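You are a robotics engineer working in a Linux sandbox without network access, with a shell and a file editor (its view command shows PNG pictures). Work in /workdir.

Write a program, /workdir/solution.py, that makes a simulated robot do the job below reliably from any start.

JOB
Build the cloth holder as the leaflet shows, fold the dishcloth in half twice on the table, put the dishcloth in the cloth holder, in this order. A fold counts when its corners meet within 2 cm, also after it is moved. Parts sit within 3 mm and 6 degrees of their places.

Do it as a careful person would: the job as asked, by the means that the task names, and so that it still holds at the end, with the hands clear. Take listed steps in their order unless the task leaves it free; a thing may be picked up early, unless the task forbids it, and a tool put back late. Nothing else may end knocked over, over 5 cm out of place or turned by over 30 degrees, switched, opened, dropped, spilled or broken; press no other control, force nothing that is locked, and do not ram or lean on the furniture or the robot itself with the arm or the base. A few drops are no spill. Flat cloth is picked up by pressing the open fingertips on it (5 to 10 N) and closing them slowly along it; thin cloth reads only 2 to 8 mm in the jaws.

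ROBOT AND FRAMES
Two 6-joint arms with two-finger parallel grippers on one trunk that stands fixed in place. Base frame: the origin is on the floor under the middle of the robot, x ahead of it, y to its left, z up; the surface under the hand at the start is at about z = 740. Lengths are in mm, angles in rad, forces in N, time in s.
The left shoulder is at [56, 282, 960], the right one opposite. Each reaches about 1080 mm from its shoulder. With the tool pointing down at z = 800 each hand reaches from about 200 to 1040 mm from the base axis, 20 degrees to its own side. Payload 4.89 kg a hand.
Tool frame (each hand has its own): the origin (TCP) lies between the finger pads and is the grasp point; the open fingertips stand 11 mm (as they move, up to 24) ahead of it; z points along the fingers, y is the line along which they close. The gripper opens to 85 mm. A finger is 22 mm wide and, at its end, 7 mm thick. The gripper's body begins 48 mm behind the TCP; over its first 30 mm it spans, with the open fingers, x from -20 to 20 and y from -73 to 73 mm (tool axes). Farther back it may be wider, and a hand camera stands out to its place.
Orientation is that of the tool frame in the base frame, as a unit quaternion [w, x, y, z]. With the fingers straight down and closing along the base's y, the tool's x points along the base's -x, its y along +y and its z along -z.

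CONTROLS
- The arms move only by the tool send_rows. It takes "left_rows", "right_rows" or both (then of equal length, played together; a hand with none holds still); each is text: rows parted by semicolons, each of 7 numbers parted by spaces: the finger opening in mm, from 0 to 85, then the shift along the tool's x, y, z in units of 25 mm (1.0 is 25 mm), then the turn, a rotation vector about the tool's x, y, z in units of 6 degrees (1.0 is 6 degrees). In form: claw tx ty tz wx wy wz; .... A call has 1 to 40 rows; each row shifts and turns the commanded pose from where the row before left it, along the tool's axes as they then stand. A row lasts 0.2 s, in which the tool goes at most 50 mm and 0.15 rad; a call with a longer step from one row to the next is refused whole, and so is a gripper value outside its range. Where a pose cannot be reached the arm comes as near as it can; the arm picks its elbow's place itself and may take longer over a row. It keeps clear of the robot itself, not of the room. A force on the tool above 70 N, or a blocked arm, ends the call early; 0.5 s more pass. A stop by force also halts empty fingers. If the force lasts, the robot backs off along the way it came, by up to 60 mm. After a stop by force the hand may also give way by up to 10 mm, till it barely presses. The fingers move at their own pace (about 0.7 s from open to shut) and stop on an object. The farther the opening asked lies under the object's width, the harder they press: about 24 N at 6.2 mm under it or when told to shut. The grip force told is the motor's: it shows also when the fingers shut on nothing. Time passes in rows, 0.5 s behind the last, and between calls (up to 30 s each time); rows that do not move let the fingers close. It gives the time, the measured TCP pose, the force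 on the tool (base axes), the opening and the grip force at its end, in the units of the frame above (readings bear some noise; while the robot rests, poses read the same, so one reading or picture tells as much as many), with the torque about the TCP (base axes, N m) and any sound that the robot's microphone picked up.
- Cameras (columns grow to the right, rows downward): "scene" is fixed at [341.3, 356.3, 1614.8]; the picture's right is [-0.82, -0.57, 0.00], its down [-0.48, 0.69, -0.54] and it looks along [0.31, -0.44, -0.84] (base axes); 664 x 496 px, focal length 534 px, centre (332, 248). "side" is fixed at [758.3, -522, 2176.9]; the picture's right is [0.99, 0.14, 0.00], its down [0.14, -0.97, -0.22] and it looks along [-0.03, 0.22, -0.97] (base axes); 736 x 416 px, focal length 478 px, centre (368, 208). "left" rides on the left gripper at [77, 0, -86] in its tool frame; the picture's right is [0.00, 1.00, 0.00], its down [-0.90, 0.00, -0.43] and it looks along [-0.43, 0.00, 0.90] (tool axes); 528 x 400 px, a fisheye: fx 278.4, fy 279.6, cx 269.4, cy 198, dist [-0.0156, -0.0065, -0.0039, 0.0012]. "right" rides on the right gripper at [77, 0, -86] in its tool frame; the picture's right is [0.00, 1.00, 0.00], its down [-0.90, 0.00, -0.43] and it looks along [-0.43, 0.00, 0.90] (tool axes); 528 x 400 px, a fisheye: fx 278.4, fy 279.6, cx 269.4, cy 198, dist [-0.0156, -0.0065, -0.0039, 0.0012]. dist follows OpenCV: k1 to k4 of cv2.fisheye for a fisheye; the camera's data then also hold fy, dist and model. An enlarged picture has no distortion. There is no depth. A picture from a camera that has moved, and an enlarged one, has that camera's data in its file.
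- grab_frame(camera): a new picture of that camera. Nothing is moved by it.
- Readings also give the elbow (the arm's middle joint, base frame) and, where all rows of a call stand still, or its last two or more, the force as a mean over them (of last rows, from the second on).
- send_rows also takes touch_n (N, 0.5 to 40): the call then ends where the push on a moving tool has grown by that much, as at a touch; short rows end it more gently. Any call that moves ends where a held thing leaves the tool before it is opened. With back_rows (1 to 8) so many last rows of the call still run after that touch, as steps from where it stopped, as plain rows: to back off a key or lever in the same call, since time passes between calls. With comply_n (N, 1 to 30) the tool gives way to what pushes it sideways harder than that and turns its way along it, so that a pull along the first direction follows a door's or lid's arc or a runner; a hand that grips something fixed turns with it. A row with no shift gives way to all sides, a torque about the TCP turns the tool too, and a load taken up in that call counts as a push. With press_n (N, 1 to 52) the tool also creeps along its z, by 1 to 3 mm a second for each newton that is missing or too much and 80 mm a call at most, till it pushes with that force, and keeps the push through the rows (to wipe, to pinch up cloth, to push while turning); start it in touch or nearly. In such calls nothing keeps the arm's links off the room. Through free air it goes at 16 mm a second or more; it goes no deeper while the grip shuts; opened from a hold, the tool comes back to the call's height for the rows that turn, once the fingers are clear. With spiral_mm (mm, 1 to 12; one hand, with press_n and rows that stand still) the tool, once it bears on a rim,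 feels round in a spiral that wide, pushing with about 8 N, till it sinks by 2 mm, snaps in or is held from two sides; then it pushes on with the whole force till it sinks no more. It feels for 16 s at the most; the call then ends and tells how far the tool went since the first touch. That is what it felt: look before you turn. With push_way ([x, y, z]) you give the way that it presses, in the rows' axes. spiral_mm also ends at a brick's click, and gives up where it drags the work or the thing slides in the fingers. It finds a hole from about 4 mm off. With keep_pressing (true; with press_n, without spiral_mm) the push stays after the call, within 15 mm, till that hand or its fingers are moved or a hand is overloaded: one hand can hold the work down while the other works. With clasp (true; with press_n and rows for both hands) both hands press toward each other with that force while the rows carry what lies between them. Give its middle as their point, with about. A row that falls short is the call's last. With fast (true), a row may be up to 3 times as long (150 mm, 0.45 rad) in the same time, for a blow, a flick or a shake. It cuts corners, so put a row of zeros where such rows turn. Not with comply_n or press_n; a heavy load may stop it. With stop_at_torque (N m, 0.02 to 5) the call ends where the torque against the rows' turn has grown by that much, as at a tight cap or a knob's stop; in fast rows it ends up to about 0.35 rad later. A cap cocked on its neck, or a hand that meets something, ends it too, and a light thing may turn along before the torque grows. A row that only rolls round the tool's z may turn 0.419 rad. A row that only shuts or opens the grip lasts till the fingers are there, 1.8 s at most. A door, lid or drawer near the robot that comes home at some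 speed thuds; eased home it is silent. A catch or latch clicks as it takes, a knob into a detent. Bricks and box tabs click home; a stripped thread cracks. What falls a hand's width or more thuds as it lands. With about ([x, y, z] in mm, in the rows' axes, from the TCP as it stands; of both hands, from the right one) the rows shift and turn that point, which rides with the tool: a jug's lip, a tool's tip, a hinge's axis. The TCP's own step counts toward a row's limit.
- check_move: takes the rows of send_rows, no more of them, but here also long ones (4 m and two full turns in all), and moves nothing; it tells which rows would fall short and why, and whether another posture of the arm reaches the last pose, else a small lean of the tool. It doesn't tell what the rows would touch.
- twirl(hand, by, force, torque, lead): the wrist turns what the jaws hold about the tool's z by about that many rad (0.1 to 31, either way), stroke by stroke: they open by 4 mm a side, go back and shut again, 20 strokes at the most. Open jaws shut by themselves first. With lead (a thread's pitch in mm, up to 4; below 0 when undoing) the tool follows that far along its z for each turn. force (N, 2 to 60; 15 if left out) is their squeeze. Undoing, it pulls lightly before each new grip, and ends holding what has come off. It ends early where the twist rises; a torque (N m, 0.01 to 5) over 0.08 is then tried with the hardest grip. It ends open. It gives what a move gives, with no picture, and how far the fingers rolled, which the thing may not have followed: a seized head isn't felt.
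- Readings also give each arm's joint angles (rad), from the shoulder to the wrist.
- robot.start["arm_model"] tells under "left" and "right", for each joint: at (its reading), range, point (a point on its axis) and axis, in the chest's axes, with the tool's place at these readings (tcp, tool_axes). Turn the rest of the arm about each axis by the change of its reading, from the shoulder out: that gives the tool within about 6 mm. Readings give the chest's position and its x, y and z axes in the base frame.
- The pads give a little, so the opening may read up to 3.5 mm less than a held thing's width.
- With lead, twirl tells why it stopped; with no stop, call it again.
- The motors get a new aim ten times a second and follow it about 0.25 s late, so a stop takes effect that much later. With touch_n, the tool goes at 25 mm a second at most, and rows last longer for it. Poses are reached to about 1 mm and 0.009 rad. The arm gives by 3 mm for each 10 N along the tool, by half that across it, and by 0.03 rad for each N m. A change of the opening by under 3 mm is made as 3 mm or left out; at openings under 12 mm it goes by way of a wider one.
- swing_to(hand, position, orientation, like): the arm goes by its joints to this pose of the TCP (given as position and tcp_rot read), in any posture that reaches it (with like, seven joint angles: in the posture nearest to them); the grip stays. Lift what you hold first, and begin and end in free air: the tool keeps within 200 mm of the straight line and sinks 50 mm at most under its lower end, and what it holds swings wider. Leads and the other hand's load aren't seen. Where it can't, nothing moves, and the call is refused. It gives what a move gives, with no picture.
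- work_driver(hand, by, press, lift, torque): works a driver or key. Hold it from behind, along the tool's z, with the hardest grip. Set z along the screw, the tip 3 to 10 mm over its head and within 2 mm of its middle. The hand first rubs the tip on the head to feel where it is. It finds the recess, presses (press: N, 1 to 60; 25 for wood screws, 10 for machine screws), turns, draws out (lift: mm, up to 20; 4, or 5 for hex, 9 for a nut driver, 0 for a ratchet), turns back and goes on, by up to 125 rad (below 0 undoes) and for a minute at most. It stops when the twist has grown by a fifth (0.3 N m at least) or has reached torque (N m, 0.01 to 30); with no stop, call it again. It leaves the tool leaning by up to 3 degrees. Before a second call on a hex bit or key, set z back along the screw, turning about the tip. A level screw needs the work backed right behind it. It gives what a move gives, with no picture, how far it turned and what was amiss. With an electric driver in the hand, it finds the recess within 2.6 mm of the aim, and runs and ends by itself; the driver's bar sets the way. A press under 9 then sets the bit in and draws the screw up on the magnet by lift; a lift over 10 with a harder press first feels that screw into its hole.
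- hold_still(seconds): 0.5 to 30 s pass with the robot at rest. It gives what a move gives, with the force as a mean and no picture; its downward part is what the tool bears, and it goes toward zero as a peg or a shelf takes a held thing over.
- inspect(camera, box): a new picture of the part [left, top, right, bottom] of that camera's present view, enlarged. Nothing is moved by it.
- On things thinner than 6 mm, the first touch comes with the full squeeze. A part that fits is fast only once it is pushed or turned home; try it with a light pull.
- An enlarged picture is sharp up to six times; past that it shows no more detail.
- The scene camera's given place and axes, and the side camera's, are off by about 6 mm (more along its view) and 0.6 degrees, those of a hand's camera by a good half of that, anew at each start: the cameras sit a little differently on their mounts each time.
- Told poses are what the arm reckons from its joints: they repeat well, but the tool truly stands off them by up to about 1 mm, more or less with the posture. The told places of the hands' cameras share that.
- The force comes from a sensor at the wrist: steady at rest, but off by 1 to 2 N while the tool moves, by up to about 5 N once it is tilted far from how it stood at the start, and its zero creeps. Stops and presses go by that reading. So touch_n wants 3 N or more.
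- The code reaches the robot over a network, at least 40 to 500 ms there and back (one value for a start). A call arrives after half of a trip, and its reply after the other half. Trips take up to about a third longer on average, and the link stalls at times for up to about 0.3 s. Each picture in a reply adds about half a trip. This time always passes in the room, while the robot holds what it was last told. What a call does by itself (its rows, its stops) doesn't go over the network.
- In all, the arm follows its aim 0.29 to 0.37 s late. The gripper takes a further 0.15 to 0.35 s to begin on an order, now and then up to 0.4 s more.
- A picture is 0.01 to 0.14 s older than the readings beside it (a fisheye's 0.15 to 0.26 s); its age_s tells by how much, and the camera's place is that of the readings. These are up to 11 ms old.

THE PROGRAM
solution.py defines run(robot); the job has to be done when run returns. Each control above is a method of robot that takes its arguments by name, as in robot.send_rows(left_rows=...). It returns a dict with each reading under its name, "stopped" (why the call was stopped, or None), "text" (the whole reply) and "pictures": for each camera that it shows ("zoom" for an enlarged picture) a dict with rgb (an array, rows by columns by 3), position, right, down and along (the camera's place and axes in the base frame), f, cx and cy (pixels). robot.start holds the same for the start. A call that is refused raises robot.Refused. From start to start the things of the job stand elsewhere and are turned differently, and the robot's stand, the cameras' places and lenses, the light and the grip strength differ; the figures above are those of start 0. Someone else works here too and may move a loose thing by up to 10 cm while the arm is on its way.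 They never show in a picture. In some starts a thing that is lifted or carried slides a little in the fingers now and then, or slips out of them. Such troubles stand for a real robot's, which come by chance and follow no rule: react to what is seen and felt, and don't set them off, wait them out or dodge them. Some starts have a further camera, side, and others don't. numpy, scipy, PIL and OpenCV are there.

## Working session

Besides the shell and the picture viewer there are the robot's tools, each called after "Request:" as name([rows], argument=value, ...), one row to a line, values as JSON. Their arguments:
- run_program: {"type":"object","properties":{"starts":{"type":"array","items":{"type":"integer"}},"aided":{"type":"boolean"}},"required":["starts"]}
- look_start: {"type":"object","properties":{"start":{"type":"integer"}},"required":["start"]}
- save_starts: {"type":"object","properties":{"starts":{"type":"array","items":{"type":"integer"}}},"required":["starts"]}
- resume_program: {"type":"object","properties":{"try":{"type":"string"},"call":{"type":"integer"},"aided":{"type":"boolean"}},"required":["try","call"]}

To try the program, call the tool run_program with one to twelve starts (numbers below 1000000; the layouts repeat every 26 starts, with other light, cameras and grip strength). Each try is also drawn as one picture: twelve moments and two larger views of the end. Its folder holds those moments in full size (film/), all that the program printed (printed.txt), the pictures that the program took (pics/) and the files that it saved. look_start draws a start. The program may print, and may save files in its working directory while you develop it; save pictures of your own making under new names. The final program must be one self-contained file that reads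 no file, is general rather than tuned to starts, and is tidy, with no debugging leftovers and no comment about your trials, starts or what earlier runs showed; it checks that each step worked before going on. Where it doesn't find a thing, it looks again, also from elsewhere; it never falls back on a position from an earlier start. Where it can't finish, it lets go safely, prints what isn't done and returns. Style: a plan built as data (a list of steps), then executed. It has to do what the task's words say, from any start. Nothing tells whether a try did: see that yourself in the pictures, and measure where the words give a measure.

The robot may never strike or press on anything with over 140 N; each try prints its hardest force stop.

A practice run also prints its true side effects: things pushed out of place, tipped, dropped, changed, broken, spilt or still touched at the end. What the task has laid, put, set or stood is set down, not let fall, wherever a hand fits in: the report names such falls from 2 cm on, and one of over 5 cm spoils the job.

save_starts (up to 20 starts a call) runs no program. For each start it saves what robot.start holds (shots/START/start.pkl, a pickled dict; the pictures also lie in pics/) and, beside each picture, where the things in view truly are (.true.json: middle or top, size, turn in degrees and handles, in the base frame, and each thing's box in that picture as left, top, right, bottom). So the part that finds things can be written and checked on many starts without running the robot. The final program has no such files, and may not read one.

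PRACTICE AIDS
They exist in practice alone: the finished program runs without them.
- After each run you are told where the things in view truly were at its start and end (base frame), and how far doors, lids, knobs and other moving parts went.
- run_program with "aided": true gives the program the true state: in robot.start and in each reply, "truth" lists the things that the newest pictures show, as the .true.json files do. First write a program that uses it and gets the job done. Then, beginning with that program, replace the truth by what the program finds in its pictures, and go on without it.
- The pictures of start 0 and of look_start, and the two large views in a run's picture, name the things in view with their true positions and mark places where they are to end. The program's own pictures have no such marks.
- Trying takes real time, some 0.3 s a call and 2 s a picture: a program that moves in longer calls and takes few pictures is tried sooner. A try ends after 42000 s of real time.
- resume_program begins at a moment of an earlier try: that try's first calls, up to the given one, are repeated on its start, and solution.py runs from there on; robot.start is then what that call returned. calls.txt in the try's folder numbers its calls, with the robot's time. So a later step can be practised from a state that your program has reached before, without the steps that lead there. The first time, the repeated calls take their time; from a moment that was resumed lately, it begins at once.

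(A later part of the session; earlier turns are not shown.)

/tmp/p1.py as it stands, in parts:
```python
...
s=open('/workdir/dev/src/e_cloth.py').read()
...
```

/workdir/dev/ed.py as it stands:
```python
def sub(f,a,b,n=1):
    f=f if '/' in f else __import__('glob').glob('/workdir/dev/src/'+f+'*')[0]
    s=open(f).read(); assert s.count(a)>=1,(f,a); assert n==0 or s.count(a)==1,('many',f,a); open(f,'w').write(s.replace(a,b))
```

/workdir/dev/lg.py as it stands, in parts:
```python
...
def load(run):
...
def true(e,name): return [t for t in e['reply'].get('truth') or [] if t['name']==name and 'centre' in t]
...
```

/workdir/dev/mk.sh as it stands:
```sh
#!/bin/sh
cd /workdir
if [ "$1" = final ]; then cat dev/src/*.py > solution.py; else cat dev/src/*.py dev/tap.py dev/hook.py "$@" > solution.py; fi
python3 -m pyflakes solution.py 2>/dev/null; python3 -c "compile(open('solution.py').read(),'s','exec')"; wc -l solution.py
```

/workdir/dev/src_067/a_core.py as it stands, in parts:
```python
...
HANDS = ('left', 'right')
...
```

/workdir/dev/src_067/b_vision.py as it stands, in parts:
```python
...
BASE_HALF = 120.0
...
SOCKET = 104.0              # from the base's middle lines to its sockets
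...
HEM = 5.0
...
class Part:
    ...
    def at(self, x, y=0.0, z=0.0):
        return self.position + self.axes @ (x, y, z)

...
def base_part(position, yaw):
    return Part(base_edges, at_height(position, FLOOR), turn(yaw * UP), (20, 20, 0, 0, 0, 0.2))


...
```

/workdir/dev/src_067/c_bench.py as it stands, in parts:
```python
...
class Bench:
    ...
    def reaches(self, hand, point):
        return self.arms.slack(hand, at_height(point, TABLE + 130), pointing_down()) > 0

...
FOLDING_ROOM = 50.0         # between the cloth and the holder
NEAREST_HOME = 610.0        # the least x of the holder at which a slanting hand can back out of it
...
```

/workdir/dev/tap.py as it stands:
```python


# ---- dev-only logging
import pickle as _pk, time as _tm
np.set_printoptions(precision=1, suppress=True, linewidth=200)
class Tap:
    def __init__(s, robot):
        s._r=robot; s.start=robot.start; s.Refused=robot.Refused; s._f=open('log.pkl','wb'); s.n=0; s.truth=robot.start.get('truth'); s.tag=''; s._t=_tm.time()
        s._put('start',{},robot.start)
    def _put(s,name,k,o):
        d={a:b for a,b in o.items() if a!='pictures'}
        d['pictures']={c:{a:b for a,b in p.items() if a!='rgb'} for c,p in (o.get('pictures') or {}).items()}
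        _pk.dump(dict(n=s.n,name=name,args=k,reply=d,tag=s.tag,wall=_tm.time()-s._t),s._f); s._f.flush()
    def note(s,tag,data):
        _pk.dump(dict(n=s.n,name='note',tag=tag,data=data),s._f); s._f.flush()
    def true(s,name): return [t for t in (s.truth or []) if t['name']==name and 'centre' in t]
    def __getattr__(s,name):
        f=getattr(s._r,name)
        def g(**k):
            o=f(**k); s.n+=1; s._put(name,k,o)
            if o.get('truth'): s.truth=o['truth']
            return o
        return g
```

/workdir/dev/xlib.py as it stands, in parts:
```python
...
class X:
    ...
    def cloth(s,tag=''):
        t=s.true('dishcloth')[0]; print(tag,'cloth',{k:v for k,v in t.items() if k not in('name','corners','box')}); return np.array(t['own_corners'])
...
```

```bash
cd /workdir/dev; cat > xp.py <<'EOF'

def run(robot):
    r=robot; o=r.hold_still(seconds=0.5)
    def C(o): return np.array([t for t in o['truth'] if t['name']=='dishcloth'][0]['own_corners'])
    o=r.grab_frame(camera='scene'); c0=C(o)
    for part in SEQ:
        rows=';'.join('%g 0 0 0 0 0 0'%w for w in part)
        o=r.send_rows(left_rows=rows,right_rows=rows,press_n=PRESS)
        print(part[-1],o['left_width'],o['right_width'],(C(o)-c0).astype(int).tolist())
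    for c in ('left','right','scene'): r.grab_frame(camera=c)
SEQ=[[46,46,46]]+[[w] for w in np.linspace(46,0,8)[1:]]+[[0,0]]; PRESS=7
EOF
./mk.sh dev/xp.py
```

```text
1569 solution.py
```

Request:
resume_program(try="070_start1011", call=60, aided=true)

```text
start 1011: the program ran to its end; ended at 192 s after 14 calls; force stops 0; side effects: dishcloth is still touched; picture: runs/071_start1011/film.png
truly, at the start (base frame, mm): cloth holder middle [680.0, 167.0, 754.0], turned -72.0 degrees; corner post middle [555.0, -255.0, 784.0], turned -90.0 degrees; corner post middle [615.0, -255.0, 784.0], turned -90.0 degrees; corner post middle [675.0, -255.0, 784.0], turned -90.0 degrees; corner post middle [735.0, -255.0, 784.0], turned -90.0 degrees; holder rail middle [584.0, -484.0, 747.0], turned -89.0 degrees; holder rail middle [645.0, -370.0, 757.0], turned -90.0 degrees; holder rail middle [645.0, -315.0, 757.0], turned -90.0 degrees; dishcloth middle [656.0, -30.0, 748.0], its own corners [[508.0, 126.0, 743.0], [498.0, -170.0, 745.0], [800.0, -181.0, 743.0], [799.0, 114.0, 775.0]], 100% lying open; table top [845.0, -40.0, 740.0], turned 90.0 degrees; cloth holder top [680.0, 167.0, 754.0], turned -72.0 degrees; rail board middle [645.0, -340.0, 750.0], turned -90.0 degrees
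truly, at the end (base frame, mm): cloth holder middle [612.0, 284.0, 754.0], turned -92.0 degrees; corner post middle [555.0, -255.0, 784.0], turned -90.0 degrees; corner post middle [615.0, -255.0, 784.0], turned -90.0 degrees; corner post middle [675.0, -255.0, 784.0], turned -90.0 degrees; corner post middle [735.0, -255.0, 784.0], turned -90.0 degrees; holder rail middle [584.0, -484.0, 747.0], turned -89.0 degrees; holder rail middle [645.0, -370.0, 757.0], turned -90.0 degrees; holder rail middle [645.0, -315.0, 757.0], turned -90.0 degrees; dishcloth middle [623.0, -49.0, 743.0], its own corners [[473.0, 108.0, 743.0], [470.0, -194.0, 745.0], [742.0, -192.0, 743.0], [744.0, 95.0, 746.0]], 96% lying open; table top [845.0, -40.0, 740.0], turned 90.0 degrees; cloth holder top [612.0, 284.0, 754.0], turned -92.0 degrees; rail board middle [645.0, -340.0, 750.0], turned -90.0 degrees; cloth holder leaflet middle [1020.0, 103.0, 873.0], turned -72.0 degrees
46 46.8 46.8 [[0, 0, 0], [0, 0, 0], [0, 0, 0], [0, 0, 0]]
39.42857142857143 40.3 40.3 [[3, 0, 0], [2, 0, 0], [3, 0, 0], [2, -1, 0]]
32.85714285714286 31.2 31.7 [[8, 1, 0], [6, 1, 0], [2, 3, 0], [-2, -1, 0]]
26.285714285714285 25.7 25.9 [[11, 1, 0], [9, 1, 0], [-1, 6, 0], [-4, -1, 0]]
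19.714285714285715 18.5 18.5 [[15, 1, 0], [13, 1, 0], [-5, 8, 0], [-7, -1, 0]]
13.142857142857146 13.2 12.7 [[18, 1, 0], [16, 1, 0], [-8, 9, 0], [-6, -5, 1]]
6.571428571428569 7.2 6.7 [[22, 1, 0], [20, 1, 0], [-9, 9, 0], [-10, -6, 2]]
0.0 7.2 6.7 [[22, 1, 0], [20, 1, 0], [-10, 9, 0], [-10, -6, 2]]
0 7.2 6.7 [[22, 1, 0], [20, 1, 0], [-10, 9, 0], [-10, -6, 2]]
```

```bash
cd /workdir/dev; python - <<'EOF'
from ed import sub
sub('e_',"(48, -22, 17), 'right'","(51, -20, 17), 'right'")
EOF
cat src/d_build.py
```

```text
# ---------------------------------------------------------------- the posts

POST_GRIP = 44.0            # height of the TCP over the foot of a post that it holds


def holds_part(arms, hand):
    return arms.claw[hand] == 0 and abs(arms.width(hand) - BAR) < 2.5


def check_post(bench, hand, foot):
    """Hovers over a place and returns the post that stands there, if one does."""
    bench.arms.travel(hand, foot + (12, 0, 125), pointing_down(), foot[2] + 125, claw=40)
    view = bench.arms.snap(hand, foot + 40 * UP, 45)
    posts = find_standing_posts([view], foot, 12)
    if not posts:
        return None
    level = FLOOR if base_gap(bench, foot) < 0 else BOARD if posts[0].position[2] > TABLE + 4 else TABLE
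    post = post_part(at_height(posts[0].position, level))
    fit([post], [view], (2.5, 1.5, 1.2))
    return post if post.support > 0.45 else None


def carrying_height(bench, start, end):
    """How high the TCP has to be to carry a post between two places; low unless another post is in the way."""
    way = np.linspace(start, end, 100)
    others = [post.position for post in bench.posts] + [bench.socket(corner) for corner in bench.filled]
    return TABLE + 95 if all(flat_distance(way.T, other).min() > 38 for other in others) else TRAVEL


def sight_socket(bench, hand, corner, height):
    """Carries a post to just behind a socket and corrects the base's pose from there."""
    arms = bench.arms
    for _ in range(2):
        arms.travel(hand, at_height(bench.socket(corner) + (12, 0, 0), TABLE + 95), pointing_down(), height, step=35)
        base = Part(base_edges, bench.base.position, bench.base.axes, (3, 3, 0, 0, 0, 0.002))
        fit([base], [arms.snap(hand, bench.socket(corner) - (10, 0, 0), 70)], (4, 2, 1.2))
        if base.support > 0.4:
            bench.base = base
            return
        locate_base(bench)
        height = TRAVEL
    raise Trouble('the socket was not seen')


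def seat_post(bench, hand, seat, axes):
    """Sets a held post down with the TCP at the seat, feeling round for the socket if it meets the rim."""
    arms = bench.arms
    arms.move(hand, seat + (SOCKET_DEPTH + 8) * UP, axes, step=15)
    arms.lower(hand, seat - 4 * UP, axes)
    for feeling in ({}, {'spiral_mm': 4}, {'spiral_mm': 8}):
        if arms.position(hand)[2] > seat[2] + 9:
            arms.grip([hand], [0] * 5, press_n=10, push_way=list(-axes[2]), **feeling)
    if arms.position(hand)[2] > seat[2] + 9 or not holds_part(arms, hand):
        raise Trouble('the post did not go into its socket')
    arms.grip([hand], [40])


def lay_post_on_cloth(bench, hand, middle, yaw, spot):
    """Takes a fallen post by its sides or, where the fingers find no room there, by its ends."""
    arms = bench.arms
    for along, aside in ((0, 0), (16, 0), (-16, 0), (0, 8), (0, -8)):
        twist, wide, narrow = (np.pi / 2, POST_LENGTH + 10, POST_LENGTH - 7) if aside else (0, BAR + 10, 0)
        over = at_height(middle + turn(yaw * UP) @ (along, aside, 0), TABLE + 65)
        hand_yaw = wrap(yaw + twist, np.pi)
        arms.travel(hand, over, pointing_down(hand_yaw), claw=wide)
        arms.lower(hand, at_height(over, TABLE + 5))
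        arms.move(hand, arms.position(hand) + 2 * UP)
        arms.grip([hand], [wide - 6, narrow])
        if arms.width(hand) > narrow + 4:
            break
        arms.grip([hand], [wide])
    else:
        raise Trouble('the fallen post was not gripped')
    arms.grip([hand], [0])
    crosswise = pointing_down(np.copysign(np.pi / 2 - twist, hand_yaw))
    arms.travel(hand, at_height(spot, TABLE + 50), crosswise, carrying_height(bench, middle, spot) - 35, step=35)
    arms.lower(hand, at_height(spot, TABLE + 10))
    arms.grip([hand], [wide + 5])


def stand_up(bench, spot):
    """Takes the post that lies on the cloth with slanting fingers and sets it upright in the relay socket."""
    arms = bench.arms
    seen = find_post_on_cloth(arms.look('right', spot, 70, 200), spot)
    if seen is None:
        raise Trouble('the post does not lie on the dishcloth')
    foot, yaw = seen
    slanting, upright = pointing_down(yaw, -np.pi / 4, yaw), pointing_down(np.pi / 2, np.pi / 4, np.pi / 2)
    grasp, _ = by_tips(foot + 26.5 * heading(yaw), slanting, BAR)
    arms.travel('right', grasp + 20 * UP, slanting, claw=26)
    arms.lower('right', grasp - 12 * UP)
    arms.move('right', arms.position('right') + 2 * UP)
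    arms.grip(['right'], [18, 0])
    if not holds_part(arms, 'right'):
        raise Trouble('the lying post was not gripped')
    seat = bench.socket(RELAY) + upright @ slanting.T @ (arms.position('right') - foot)
    arms.follow({'right': arms.way_over('right', at_height(spot, TABLE + 90), upright, TABLE + 70)})
    arms.move('right', at_height(seat, TABLE + 100), step=35)
    seat_post(bench, 'right', seat, upright)
    arms.move('right', arms.position('right') - 45 * upright[:, 2], step=15)
    return post_part(bench.socket(RELAY))


def spare_post(bench):
    """A loose standing post; one that has fallen over is stood up first."""
    sockets = [bench.socket(corner) for corner in bench.filled]

    def fallen(view, place, half):
        return [(middle, yaw) for middle, yaw in find_lying_posts([view], place, half)
                if middle[0] > bench.edge and not view.in_line(middle, [socket + 34 * UP for socket in sockets])]

    def finder(view, place):
        standing = [post for post in find_standing_posts([view], place, 170)
                    if all(flat_distance(post.position, socket) > 15 for socket in sockets)]
        if standing:
            return standing
        for guess, _ in fallen(view, place, 210):
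            hand, spot = bench.taker(guess), bench.cloth.middle - (70, 30, 0)
            for middle, yaw in fallen(bench.arms.look(hand, guess, 85, 220), guess, 70):
                lay_post_on_cloth(bench, hand, middle, yaw, spot)
                return [stand_up(bench, spot)]
        return None

    if not bench.posts:
        places = [bench.base.position, bench.board, *bench.lost] if bench.lost else [bench.board]
        bench.posts = bench.search(finder, places, 380, 'loose post')
    return min(bench.posts, key=lambda post: flat_distance(post.position, bench.socket(RELAY)))


def move_post(bench, hand, post, corner):
    arms, expected = bench.arms, post.position
    post = check_post(bench, hand, expected)
    if post is None:
        bench.lost.insert(0, expected)
        raise Trouble('the post is no longer where it was seen')
    grasp = post.at(0, 0, POST_GRIP)
    arms.move(hand, grasp + 52 * UP, pointing_down())
    if arms.lower(hand, grasp, step=5):
        raise Trouble('something is in the way at the post')
    arms.grip([hand], [20, 0])
    if not holds_part(arms, hand):
        raise Trouble('the post was not gripped')
    hold = (arms.position(hand) - post.position) * (1, 0, 1)
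    sight_socket(bench, hand, corner, carrying_height(bench, post.position, bench.socket(corner)))
    seat_post(bench, hand, bench.socket(corner) + hold, pointing_down())


def fit_post(bench, corner):
    """Brings a post into a socket, by way of the relay socket if no hand reaches both."""
    slide_base(bench, bench.home, 30)
    post = spare_post(bench)
    bench.posts.remove(post)
    hand = bench.taker(post.position)
    if not bench.reaches(hand, bench.socket(corner)):
        move_post(bench, hand, post, RELAY)
        hand, post = 'left', post_part(bench.socket(RELAY))
    if flat_distance(post.position, bench.socket(corner)) > 6:
        move_post(bench, hand, post, corner)
    post = check_post(bench, hand, bench.socket(corner))
    if post is None or flat_distance(post.position, bench.socket(corner)) > 6:
        bench.lost.insert(0, bench.socket(corner))
        raise Trouble('no post stands in the socket')
    bench.filled.add(corner)


# ---------------------------------------------------------------- the rails

RAIL_GRIP = 13.0            # height of the TCP over the top of a rail that it holds
RAIL_OFFSET = 20.0          # from a rail's middle to the grip that puts one eye under the camera
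EASY_YAW = {'left': -0.6, 'right': 0.2}     # of the two ways to grip a rail, a hand takes the one nearer to this


def aligned(rail, yaw):
    """The rail, told from the end that makes its x point most nearly along a bearing."""
    return rail_part(rail.position, rail.axes * (1 if np.cos(rail.yaw - yaw) > 0 else (-1, -1, 1)), rail.edges)


def leaning_poses(rail, eye):
    """Poses that look much the same from the eye, with either end of a rail down or resting on the holder."""
    for heights in ((20, 20), (20, 75), (75, 20), (75, 75)):
        ends = [eye + (rail.at(x) - eye) * (eye[2] - TABLE - height) / (eye[2] - rail.position[2])
                for x, height in zip((-SOCKET, SOCKET), heights)]
        along = unit(ends[1] - ends[0])
        axes = turn(bearing(along) * UP) @ turn((0, -np.arcsin(along[2]), 0))
        for shift in (0, -25, 25):
            yield np.mean(ends, axis=0) + shift * along, axes


def settled(rail, views):
    """A rail fitted to the views; it takes more than one view to tell how it leans."""
    poses = list(leaning_poses(rail, views[0].eye))[:1 if len(views) == 1 else None]
    flat, tipped = (best_fit([rail_part(*pose, edges) for pose in poses], views)
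                    for edges in (rail_edges, tipped_rail_edges))
    return tipped if tipped.support > max(flat.support + 0.22, 0.7) else flat


def loose_rails(bench, views, place):
    mounted = [rail_seat(bench, side).position for side in bench.railed]
    rails = [settled(rail, views) for rail in find_rails(views[:1], at_height(place, TABLE + 20), 260)
             if not views[0].in_line(rail.position, mounted)]
    return [rail for rail in rails if rail.support > 0.3]


def spare_rail(bench):
    if not bench.rails:
        bench.rails = bench.search(lambda view, place: loose_rails(bench, [view], place),
                                   [*bench.lost, bench.board], 500, 'loose rail')
    bench.rails.sort(key=lambda rail: rail.position[1])
    return bench.rails.pop()


def rail_seat(bench, side):
    """The pose of the rail on a side of the holder: left (0, 1), right (0, -1) or back (1, 0)."""
    top = bench.base.at(SOCKET * side[0], SOCKET * side[1], POST_THICK + BAR * (1 + side[0]))
    return rail_part(top, turn((bench.base.yaw - side[0] * np.pi / 2) * UP))


def free_grip(view, rail):
    """Where along a rail the fingers find room on both sides."""
    top = Map([view], rail.position, 130, 1)
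    along, across, _ = np.moveaxis((top.points - rail.position) @ rail.axes, -1, 0)
    blocked = (top.rail | top.cloth * (top.cloth[abs(across) < 30].mean() < 0.5)) & (abs(abs(across) - 20) < 7)
    return min(np.arange(-70, 71, 10), key=lambda x: blocked[abs(along - x) < 17].sum() + abs(x + RAIL_OFFSET))


def locate_rail(bench, rail):
    """Looks at a loose rail until it is in the middle of the view; returns the hand for it, the rail and a grip."""
    for _ in range(4):
        expected, hand = rail.position, bench.taker(rail.position)
        bench.lost.insert(0, expected)
        yaw = aligned(rail, EASY_YAW[hand]).yaw
        views = [bench.arms.look(hand, expected, 140, 320, yaw)]
        if base_gap(bench, expected) < 110:
            views.append(bench.arms.look(hand, expected, 140, 320, yaw - np.copysign(np.pi / 2, yaw), 0.3))
        rail = min(loose_rails(bench, views, expected), key=lambda rail: flat_distance(rail.position, expected),
                   default=None)
        if rail is None:
            break
        if flat_distance(rail.position, expected) < 25:
            rail = aligned(rail, EASY_YAW[hand])
            return hand, rail, free_grip(views[0], rail)
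    raise Trouble('the rail is no longer where it was seen')


def pick_rail(arms, hand, rail, along):
    """Grips a rail so far from its middle; returns its pose in the tool's frame."""
    arms.travel(hand, rail.at(along) + 50 * UP, pointing_down(rail.yaw), claw=32)
    rail.play = np.array([3, 3, 1, 0, 0.003, 0.02])
    fit([rail], [arms.snap(hand, rail.at(along - 50), 70)], (3, 2))
    if rail.support < 0.3:
        raise Trouble('the rail was moved')
    grasp = at_height(rail.at(along), max(rail.at(along)[2], TABLE + BAR) + RAIL_GRIP)
    if arms.lower(hand, grasp, pointing_down(rail.yaw), step=5):
        if arms.position(hand)[2] > grasp[2] + 7:
            raise Trouble('something is in the way at the rail')
        arms.move(hand, arms.position(hand) + 2 * UP, claw=17)
        arms.lower(hand, grasp)
    arms.grip([hand], [17, 0])
    if not holds_part(arms, hand):
        raise Trouble('the rail was not gripped')
    position, axes = arms.pose(hand)
    return rail_part((rail.position - position) @ axes, axes.T @ rail.axes, rail.edges)


def sight_held_rail(arms, hand, held):
    """Measures anew how a rail lies in the hand."""
    position, axes = arms.pose(hand)
    pitch = np.arcsin(held.axes[2, 0])
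    rail = Part(rail_edges, position + axes @ (held.position * (1, 0, 1)),
                axes @ pointing_down() @ turn((0, pitch, 0)), (20, 1, 3, 0, 0.03, 0.005))
    fit([rail], [arms.snap(hand, position + axes @ (62, 0, RAIL_GRIP), 55)], (7, 3, 1.5, 1))
    return rail_part((rail.position - position) @ axes, axes.T @ rail.axes) if rail.support > 0.5 else None


def lay_rail_on_cloth(bench, hand, held):
    """Puts a held rail down where both hands reach it; one on its side is leant over so that it settles flat."""
    arms, tipped = bench.arms, held.edges is tipped_rail_edges
    yaw = bearing(-arms.pose(hand)[1][:, 0])
    yaw = np.copysign(np.pi / 2, yaw) if tipped or abs(yaw) > np.pi / 4 else 0
    middle = bench.cloth.middle + ((-70, 20, 0) if yaw else (-20, 70, 0))
    axes = pointing_down(yaw)
    spot = at_height(middle - axes @ held.position, CLOTH_TOP + BAR + RAIL_GRIP)
    height = TRAVEL if base_gap(bench, arms.position(hand)) < 60 else TABLE + 75
    arms.travel(hand, spot + 22 * UP, axes, height, step=35)
    if tipped:
        axes = pointing_down(yaw, np.pi / 4)
        arms.move(hand, spot + 22 * UP, axes)
    arms.lower(hand, spot - 3 * UP)
    arms.grip([hand], [24])
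    arms.move(hand, arms.position(hand) - 25 * axes[:, 2], step=8)
    bench.rails.append(rail_part(at_height(middle, CLOTH_TOP + BAR), turn(yaw * UP)))


def seat_rail(bench, side, held):
    """Lowers the rail in the left hand over its two posts; tells whether it went home."""
    arms = bench.arms
    for missed in (False, True):
        if missed:
            locate_base(bench)
        seat, height = rail_seat(bench, side), TABLE + 125
        arms.travel('left', at_height(seat.at(-RAIL_OFFSET), height), pointing_down(seat.yaw), height, step=35)
        held = sight_held_rail(arms, 'left', held)
        if held is None:
            return False
        axes = seat.axes @ held.axes.T
        home = seat.position - axes @ held.position
        over = home + (FLOOR + POST_LENGTH + BAR + 6 - seat.position[2]) * UP
        arms.move('left', over, axes, step=10)
        touched = arms.lower('left', home - 4 * UP, axes)
        if arms.position('left')[2] > home[2] + 2:
            arms.grip(['left'], [0] * 3, press_n=12, spiral_mm=3)
        if touched and arms.position('left')[2] < home[2] + 2.5 and holds_part(arms, 'left'):
            return True
        arms.move('left', at_height(arms.position('left'), over[2]), step=5)
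    return False


def rail_sits(bench, side):
    view = locate_base(bench)
    seat = rail_seat(bench, side)
    rail = Part(rail_edges, seat.position, seat.axes, (20, 20, 8, 0, 0, 0.2))
    fit([rail], [view])
    return rail.support > 0.42 and all(np.linalg.norm(rail.at(x) - seat.at(x)) < 8 for x in (-SOCKET, SOCKET))


def fit_rail(bench, side):
    """Brings a rail onto a side of the holder, by way of the cloth if the left hand cannot take it well."""
    for _ in range(4):
        if rail_sits(bench, side):
            bench.railed.add(side)
            return
        hand, rail, along = locate_rail(bench, spare_rail(bench))
        held = pick_rail(bench.arms, hand, rail, along)
        well_held = held.edges is rail_edges and abs(held.position[0] + RAIL_OFFSET) < 12
        if hand == 'left' and well_held and seat_rail(bench, side, held):
            bench.arms.grip([hand], [32])
        else:
            lay_rail_on_cloth(bench, hand, held)
    raise Trouble('the rail does not go onto its posts')
```

```bash
cd /workdir/dev; cat ../runs/067_start1019/printed.txt | cut -c1-200 | head -5; python - <<'EOF'
from lg import *
L=load('067_start1019'); last=None
for e in L:
    if e['name']=='note' or not e['tag'].startswith('set the'): continue
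    r=e['reply']; P=[t['centre'] for t in true(e,'corner post')]
    hs=[h for h in('left','right') if h+'_rows' in e['args']]
    if e['n']<100 and hs: print(e['n'],e['tag'][8:18],r['time_s'],' '.join('%s(%d,%d,%d)w%.1f'%(h[0],*(np.array(r[h+'_position'])-(0,0,740)),r[h+'_width']) for h in hs),[list(map(int,p)) for p in P if p[1]>-200],(r.get('stopped') or '')[:70])
EOF
```

```text
set the front left post: a move was stopped in row 2 (left hand): the held thing left the tool; the commanded pose is now the measured one
set the front right post: the post is no longer where it was seen
set the front right post: the post is no longer where it was seen
set the front right post: no loose post was found
set the front right post: the post is no longer where it was seen
46 back left  112.8 r(429,-692,218)w85.1 [] 
47 back left  117.3 l(645,242,303)w52.8 [] 
49 back left  121.4 r(673,-391,303)w85.1 [] 
51 back left  126.0 r(428,-692,218)w85.1 [] 
52 back left  130.5 l(567,-304,131)w40.7 [] 
54 back left  132.2 l(555,-304,105)w40.7 [] 
55 back left  135.3 l(555,-304,54)w40.7 [] 
56 back left  137.3 l(555,-304,54)w14.1 [] 
57 back left  142.9 l(725,347,93)w14.1 [[725, 348, 823]] 
59 back left  144.8 l(711,347,81)w14.1 [[711, 348, 811]] 
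60 back left  147.6 l(711,347,58)w14.1 [[711, 348, 788]] stopped in row 9 (left hand): the force on the tool changed by as much
61 back left  149.1 l(711,347,58)w14.1 [[711, 348, 788]] stopped in row 2 (left hand): the force on the tool changed by as much
62 back left  150.4 l(711,347,58)w14.1 [[711, 348, 788]] stopped in row 2 (left hand): the force on the tool changed by as much
63 back left  152.0 l(711,347,58)w40.3 [[711, 347, 788]] 
64 back left  153.9 l(723,348,138)w40.3 [[711, 347, 788]] 
66 front left 157.0 l(642,240,306)w40.3 [[711, 347, 788]] 
68 front left 161.9 r(627,-305,134)w40.3 [[711, 347, 788]] 
70 front left 163.6 r(615,-303,106)w40.3 [[711, 347, 788]] 
71 front left 166.8 r(614,-303,53)w40.3 [[711, 347, 788]] 
72 front left 168.7 r(614,-303,53)w14.1 [[711, 347, 788]] 
73 front left 172.6 l(430,692,218)w40.3 [[711, 347, 788]] 
74 front left 176.9 r(524,132,97)w14.1 [[711, 347, 788], [524, 133, 828]] 
76 front left 178.8 r(510,132,79)w14.1 [[711, 347, 788], [510, 132, 810]] 
77 front left 181.8 r(511,132,57)w14.1 [[711, 347, 788], [511, 132, 788]] stopped in row 9 (right hand): the force on the tool changed by as muc
78 front left 183.3 r(511,132,57)w14.1 [[711, 347, 788], [511, 132, 788]] stopped in row 2 (right hand): the force on the tool changed by as muc
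79 front left 184.8 r(511,132,57)w14.1 [[711, 347, 788], [511, 132, 788]] stopped in row 2 (right hand): the force on the tool changed by as muc
80 front left 186.3 r(511,132,57)w40.3 [[711, 347, 788], [511, 132, 788]] 
81 front left 192.0 r(427,-693,217)w40.3 [[711, 347, 788], [511, 132, 788]] 
82 front left 196.2 l(521,132,139)w40.3 [[711, 347, 788], [511, 132, 788]] 
84 front left 197.9 l(511,132,109)w40.3 [[711, 347, 788], [511, 132, 788]] 
85 front left 201.0 l(511,132,58)w40.3 [[711, 347, 788], [511, 132, 788]] 
86 front left 203.0 l(511,132,58)w14.1 [[711, 347, 788], [511, 132, 788]] 
87 front left 205.7 l(515,340,94)w14.1 [[711, 347, 788], [515, 340, 824]] 
89 front left 207.8 l(504,339,81)w0.0 [[711, 347, 788], [435, 361, 742]] stopped in row 2 (left hand): the held thing left the tool; the comman
90 front left 209.5 l(504,339,81)w39.9 [[711, 347, 788], [258, 400, 7]] 
91 front left 211.2 l(503,339,149)w39.9 [[711, 347, 788], [258, 400, 7]] 
92 front left 213.7 l(642,240,305)w39.9 [[711, 347, 788], [258, 400, 7]] 
94 front left 216.3 l(642,240,301)w39.9 [[711, 347, 788], [258, 400, 7]] 
96 front left 221.0 r(671,-391,301)w40.3 [[711, 347, 788], [258, 400, 7]] 
98 front left 224.6 r(688,-303,133)w40.3 [[711, 347, 788], [258, 400, 7]] 
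```

```bash
cd /workdir/dev; cat > f14.py <<'EOF'
from lg import *
n=0
for run in sorted(glob.glob('/workdir/runs/0*')):
    try: L=load(run)
    except Exception: continue
    R=[e for e in L if e['name']!='note']
    n+=any(e['tag'].startswith('set the back left') for e in R)
    for k,e in enumerate(R):
        r=e['reply']
        if 'left the tool' in (r.get('stopped') or '') and (e['tag'].startswith('set the') or e['tag'].startswith('put on')):
            h='left' if 'left hand' in r['stopped'] else 'right'; kind='corner post' if e['tag'].startswith('set') else 'holder rail'
            p=np.array(r[h+'_position']); T=[t for x in R for t in (x['reply'].get('truth') or []) if t['name']=='table']
            edge=[v for v in T[0].values() if isinstance(v,list)][0][0]-400 if T else 0
            before=[np.array(t['centre']) for x in R[max(0,k-12):k] for t in true(x,kind)]
            new=None
            for x in R[k:k+8]:
                c=[np.array(t['centre']) for t in true(x,kind)]
                c=[q for q in c if all(np.linalg.norm(q-b)>6 for b in before)]
                if c: new=min(c,key=lambda q:np.linalg.norm(q-p))
            print(run[-13:].lstrip('s/'),e['n'],e['tag'][-16:],h[0],r['stopped'][11:17],(p-(0,0,740)).astype(int),'edge',int(edge),'->',None if new is None else (new-(p[0],p[1],740)).astype(int))
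print(n)
EOF
python f14.py
```

```text
024_start43 184 n the right rail r row 5  [ 768 -381   75] edge 595 -> [ 22 -74  17]
024_start43 195 n the right rail r row 6  [ 768 -338   75] edge 595 -> [ 21 -79  17]
024_start48 206 on the back rail r row 8  [ 735 -361   74] edge 595 -> [  4 -52  17]
024_start48 217 on the back rail r row 6  [ 733 -320   74] edge 595 -> [  3 -57  17]
024_start48 241 on the back rail l row 7  [822 309 226] edge 595 -> [  6 -13  21]
029_start52 264 on the back rail r row 12 [ 696 -275   75] edge 545 -> [ 11 -94  27]
029_start58 180 n the right rail r row 6  [ 599 -312   74] edge 445 -> [ 15 -79  17]
031_start62 65 e back left post l row 13 [811 348  96] edge 545 -> [-63 -24  21]
031_start68 71  front left post r row 2  [510 297  79] edge 445 -> [-56   4   7]
057_start1000 166 on the left rail l row 4  [665 -19 125] edge 495 -> None
057_start1000 273 n the right rail l row 5  [616 -11 125] edge 495 -> [ 2  2 13]
057_start1005 97  front left post l row 9  [655 291  94] edge 595 -> [-24 -34  21]
057_start1005 121  front left post r row 5  [ 727 -152   75] edge 595 -> [ 0  5 12]
057_start1006 140 on the left rail r row 5  [ 624 -405   74] edge 445 -> None
057_start1006 154 on the left rail r row 8  [ 619 -293   75] edge 445 -> [ 19 -45  10]
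058_start1000 103 n the right rail l row 5  [637 -47  69] edge 495 -> [ 45 -88  12]
058_start1000 185 on the back rail l row 5  [671 -39 125] edge 495 -> None
058_start1000 243 on the back rail l row 8  [696  41 124] edge 495 -> [-11 -95  13]
058_start1000 284 on the back rail l row 5  [675 -25 124] edge 495 -> None
064_start1000 38 on the back rail l row 5  [638 -75  59] edge 495 -> None
067_start1016 165 n the right rail r row 8  [ 568 -275   74] edge 395 -> [ 22 -89  27]
067_start1016 179 n the right rail r row 8  [ 563 -178   75] edge 395 -> [ 23 -70  12]
067_start1019 89  front left post l row 2  [504 339  81] edge 445 -> [-246   60 -733]
60
```

```bash
cd /workdir/dev; python - <<'EOF'
from ed import sub
sub('c_',"""NEAREST_HOME = 610.0        # the least x of the holder at which a slanting hand can back out of it
""","")
sub('c_','''    """Where the base is square to the table, clear of the cloth and within reach of both hands."""
    cloth_side = np.percentile(bench.cloth.outline[:, 1], 90) + HEM
    return base_part((max(bench.edge + BASE_HALF + 35, NEAREST_HOME), cloth_side + FOLDING_ROOM + BASE_HALF), 0)
''','''    """Where the base is square to the table, clear of the cloth and back from the edge, yet well within reach."""
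    cloth_side = np.percentile(bench.cloth.outline[:, 1], 90) + HEM
    for margin in range(115, 30, -10):
        goal = base_part((bench.edge + margin + BASE_HALF, cloth_side + FOLDING_ROOM + BASE_HALF), 0)
        if all(bench.reaches(hand, goal.at(x + 30, -SOCKET)) for hand, x in zip(HANDS, (SOCKET, -SOCKET))):
            break
    return goal
''')
EOF
grep -n NEAREST src/*; cd ..; dev/mk.sh
```

```text
1561 solution.py
```

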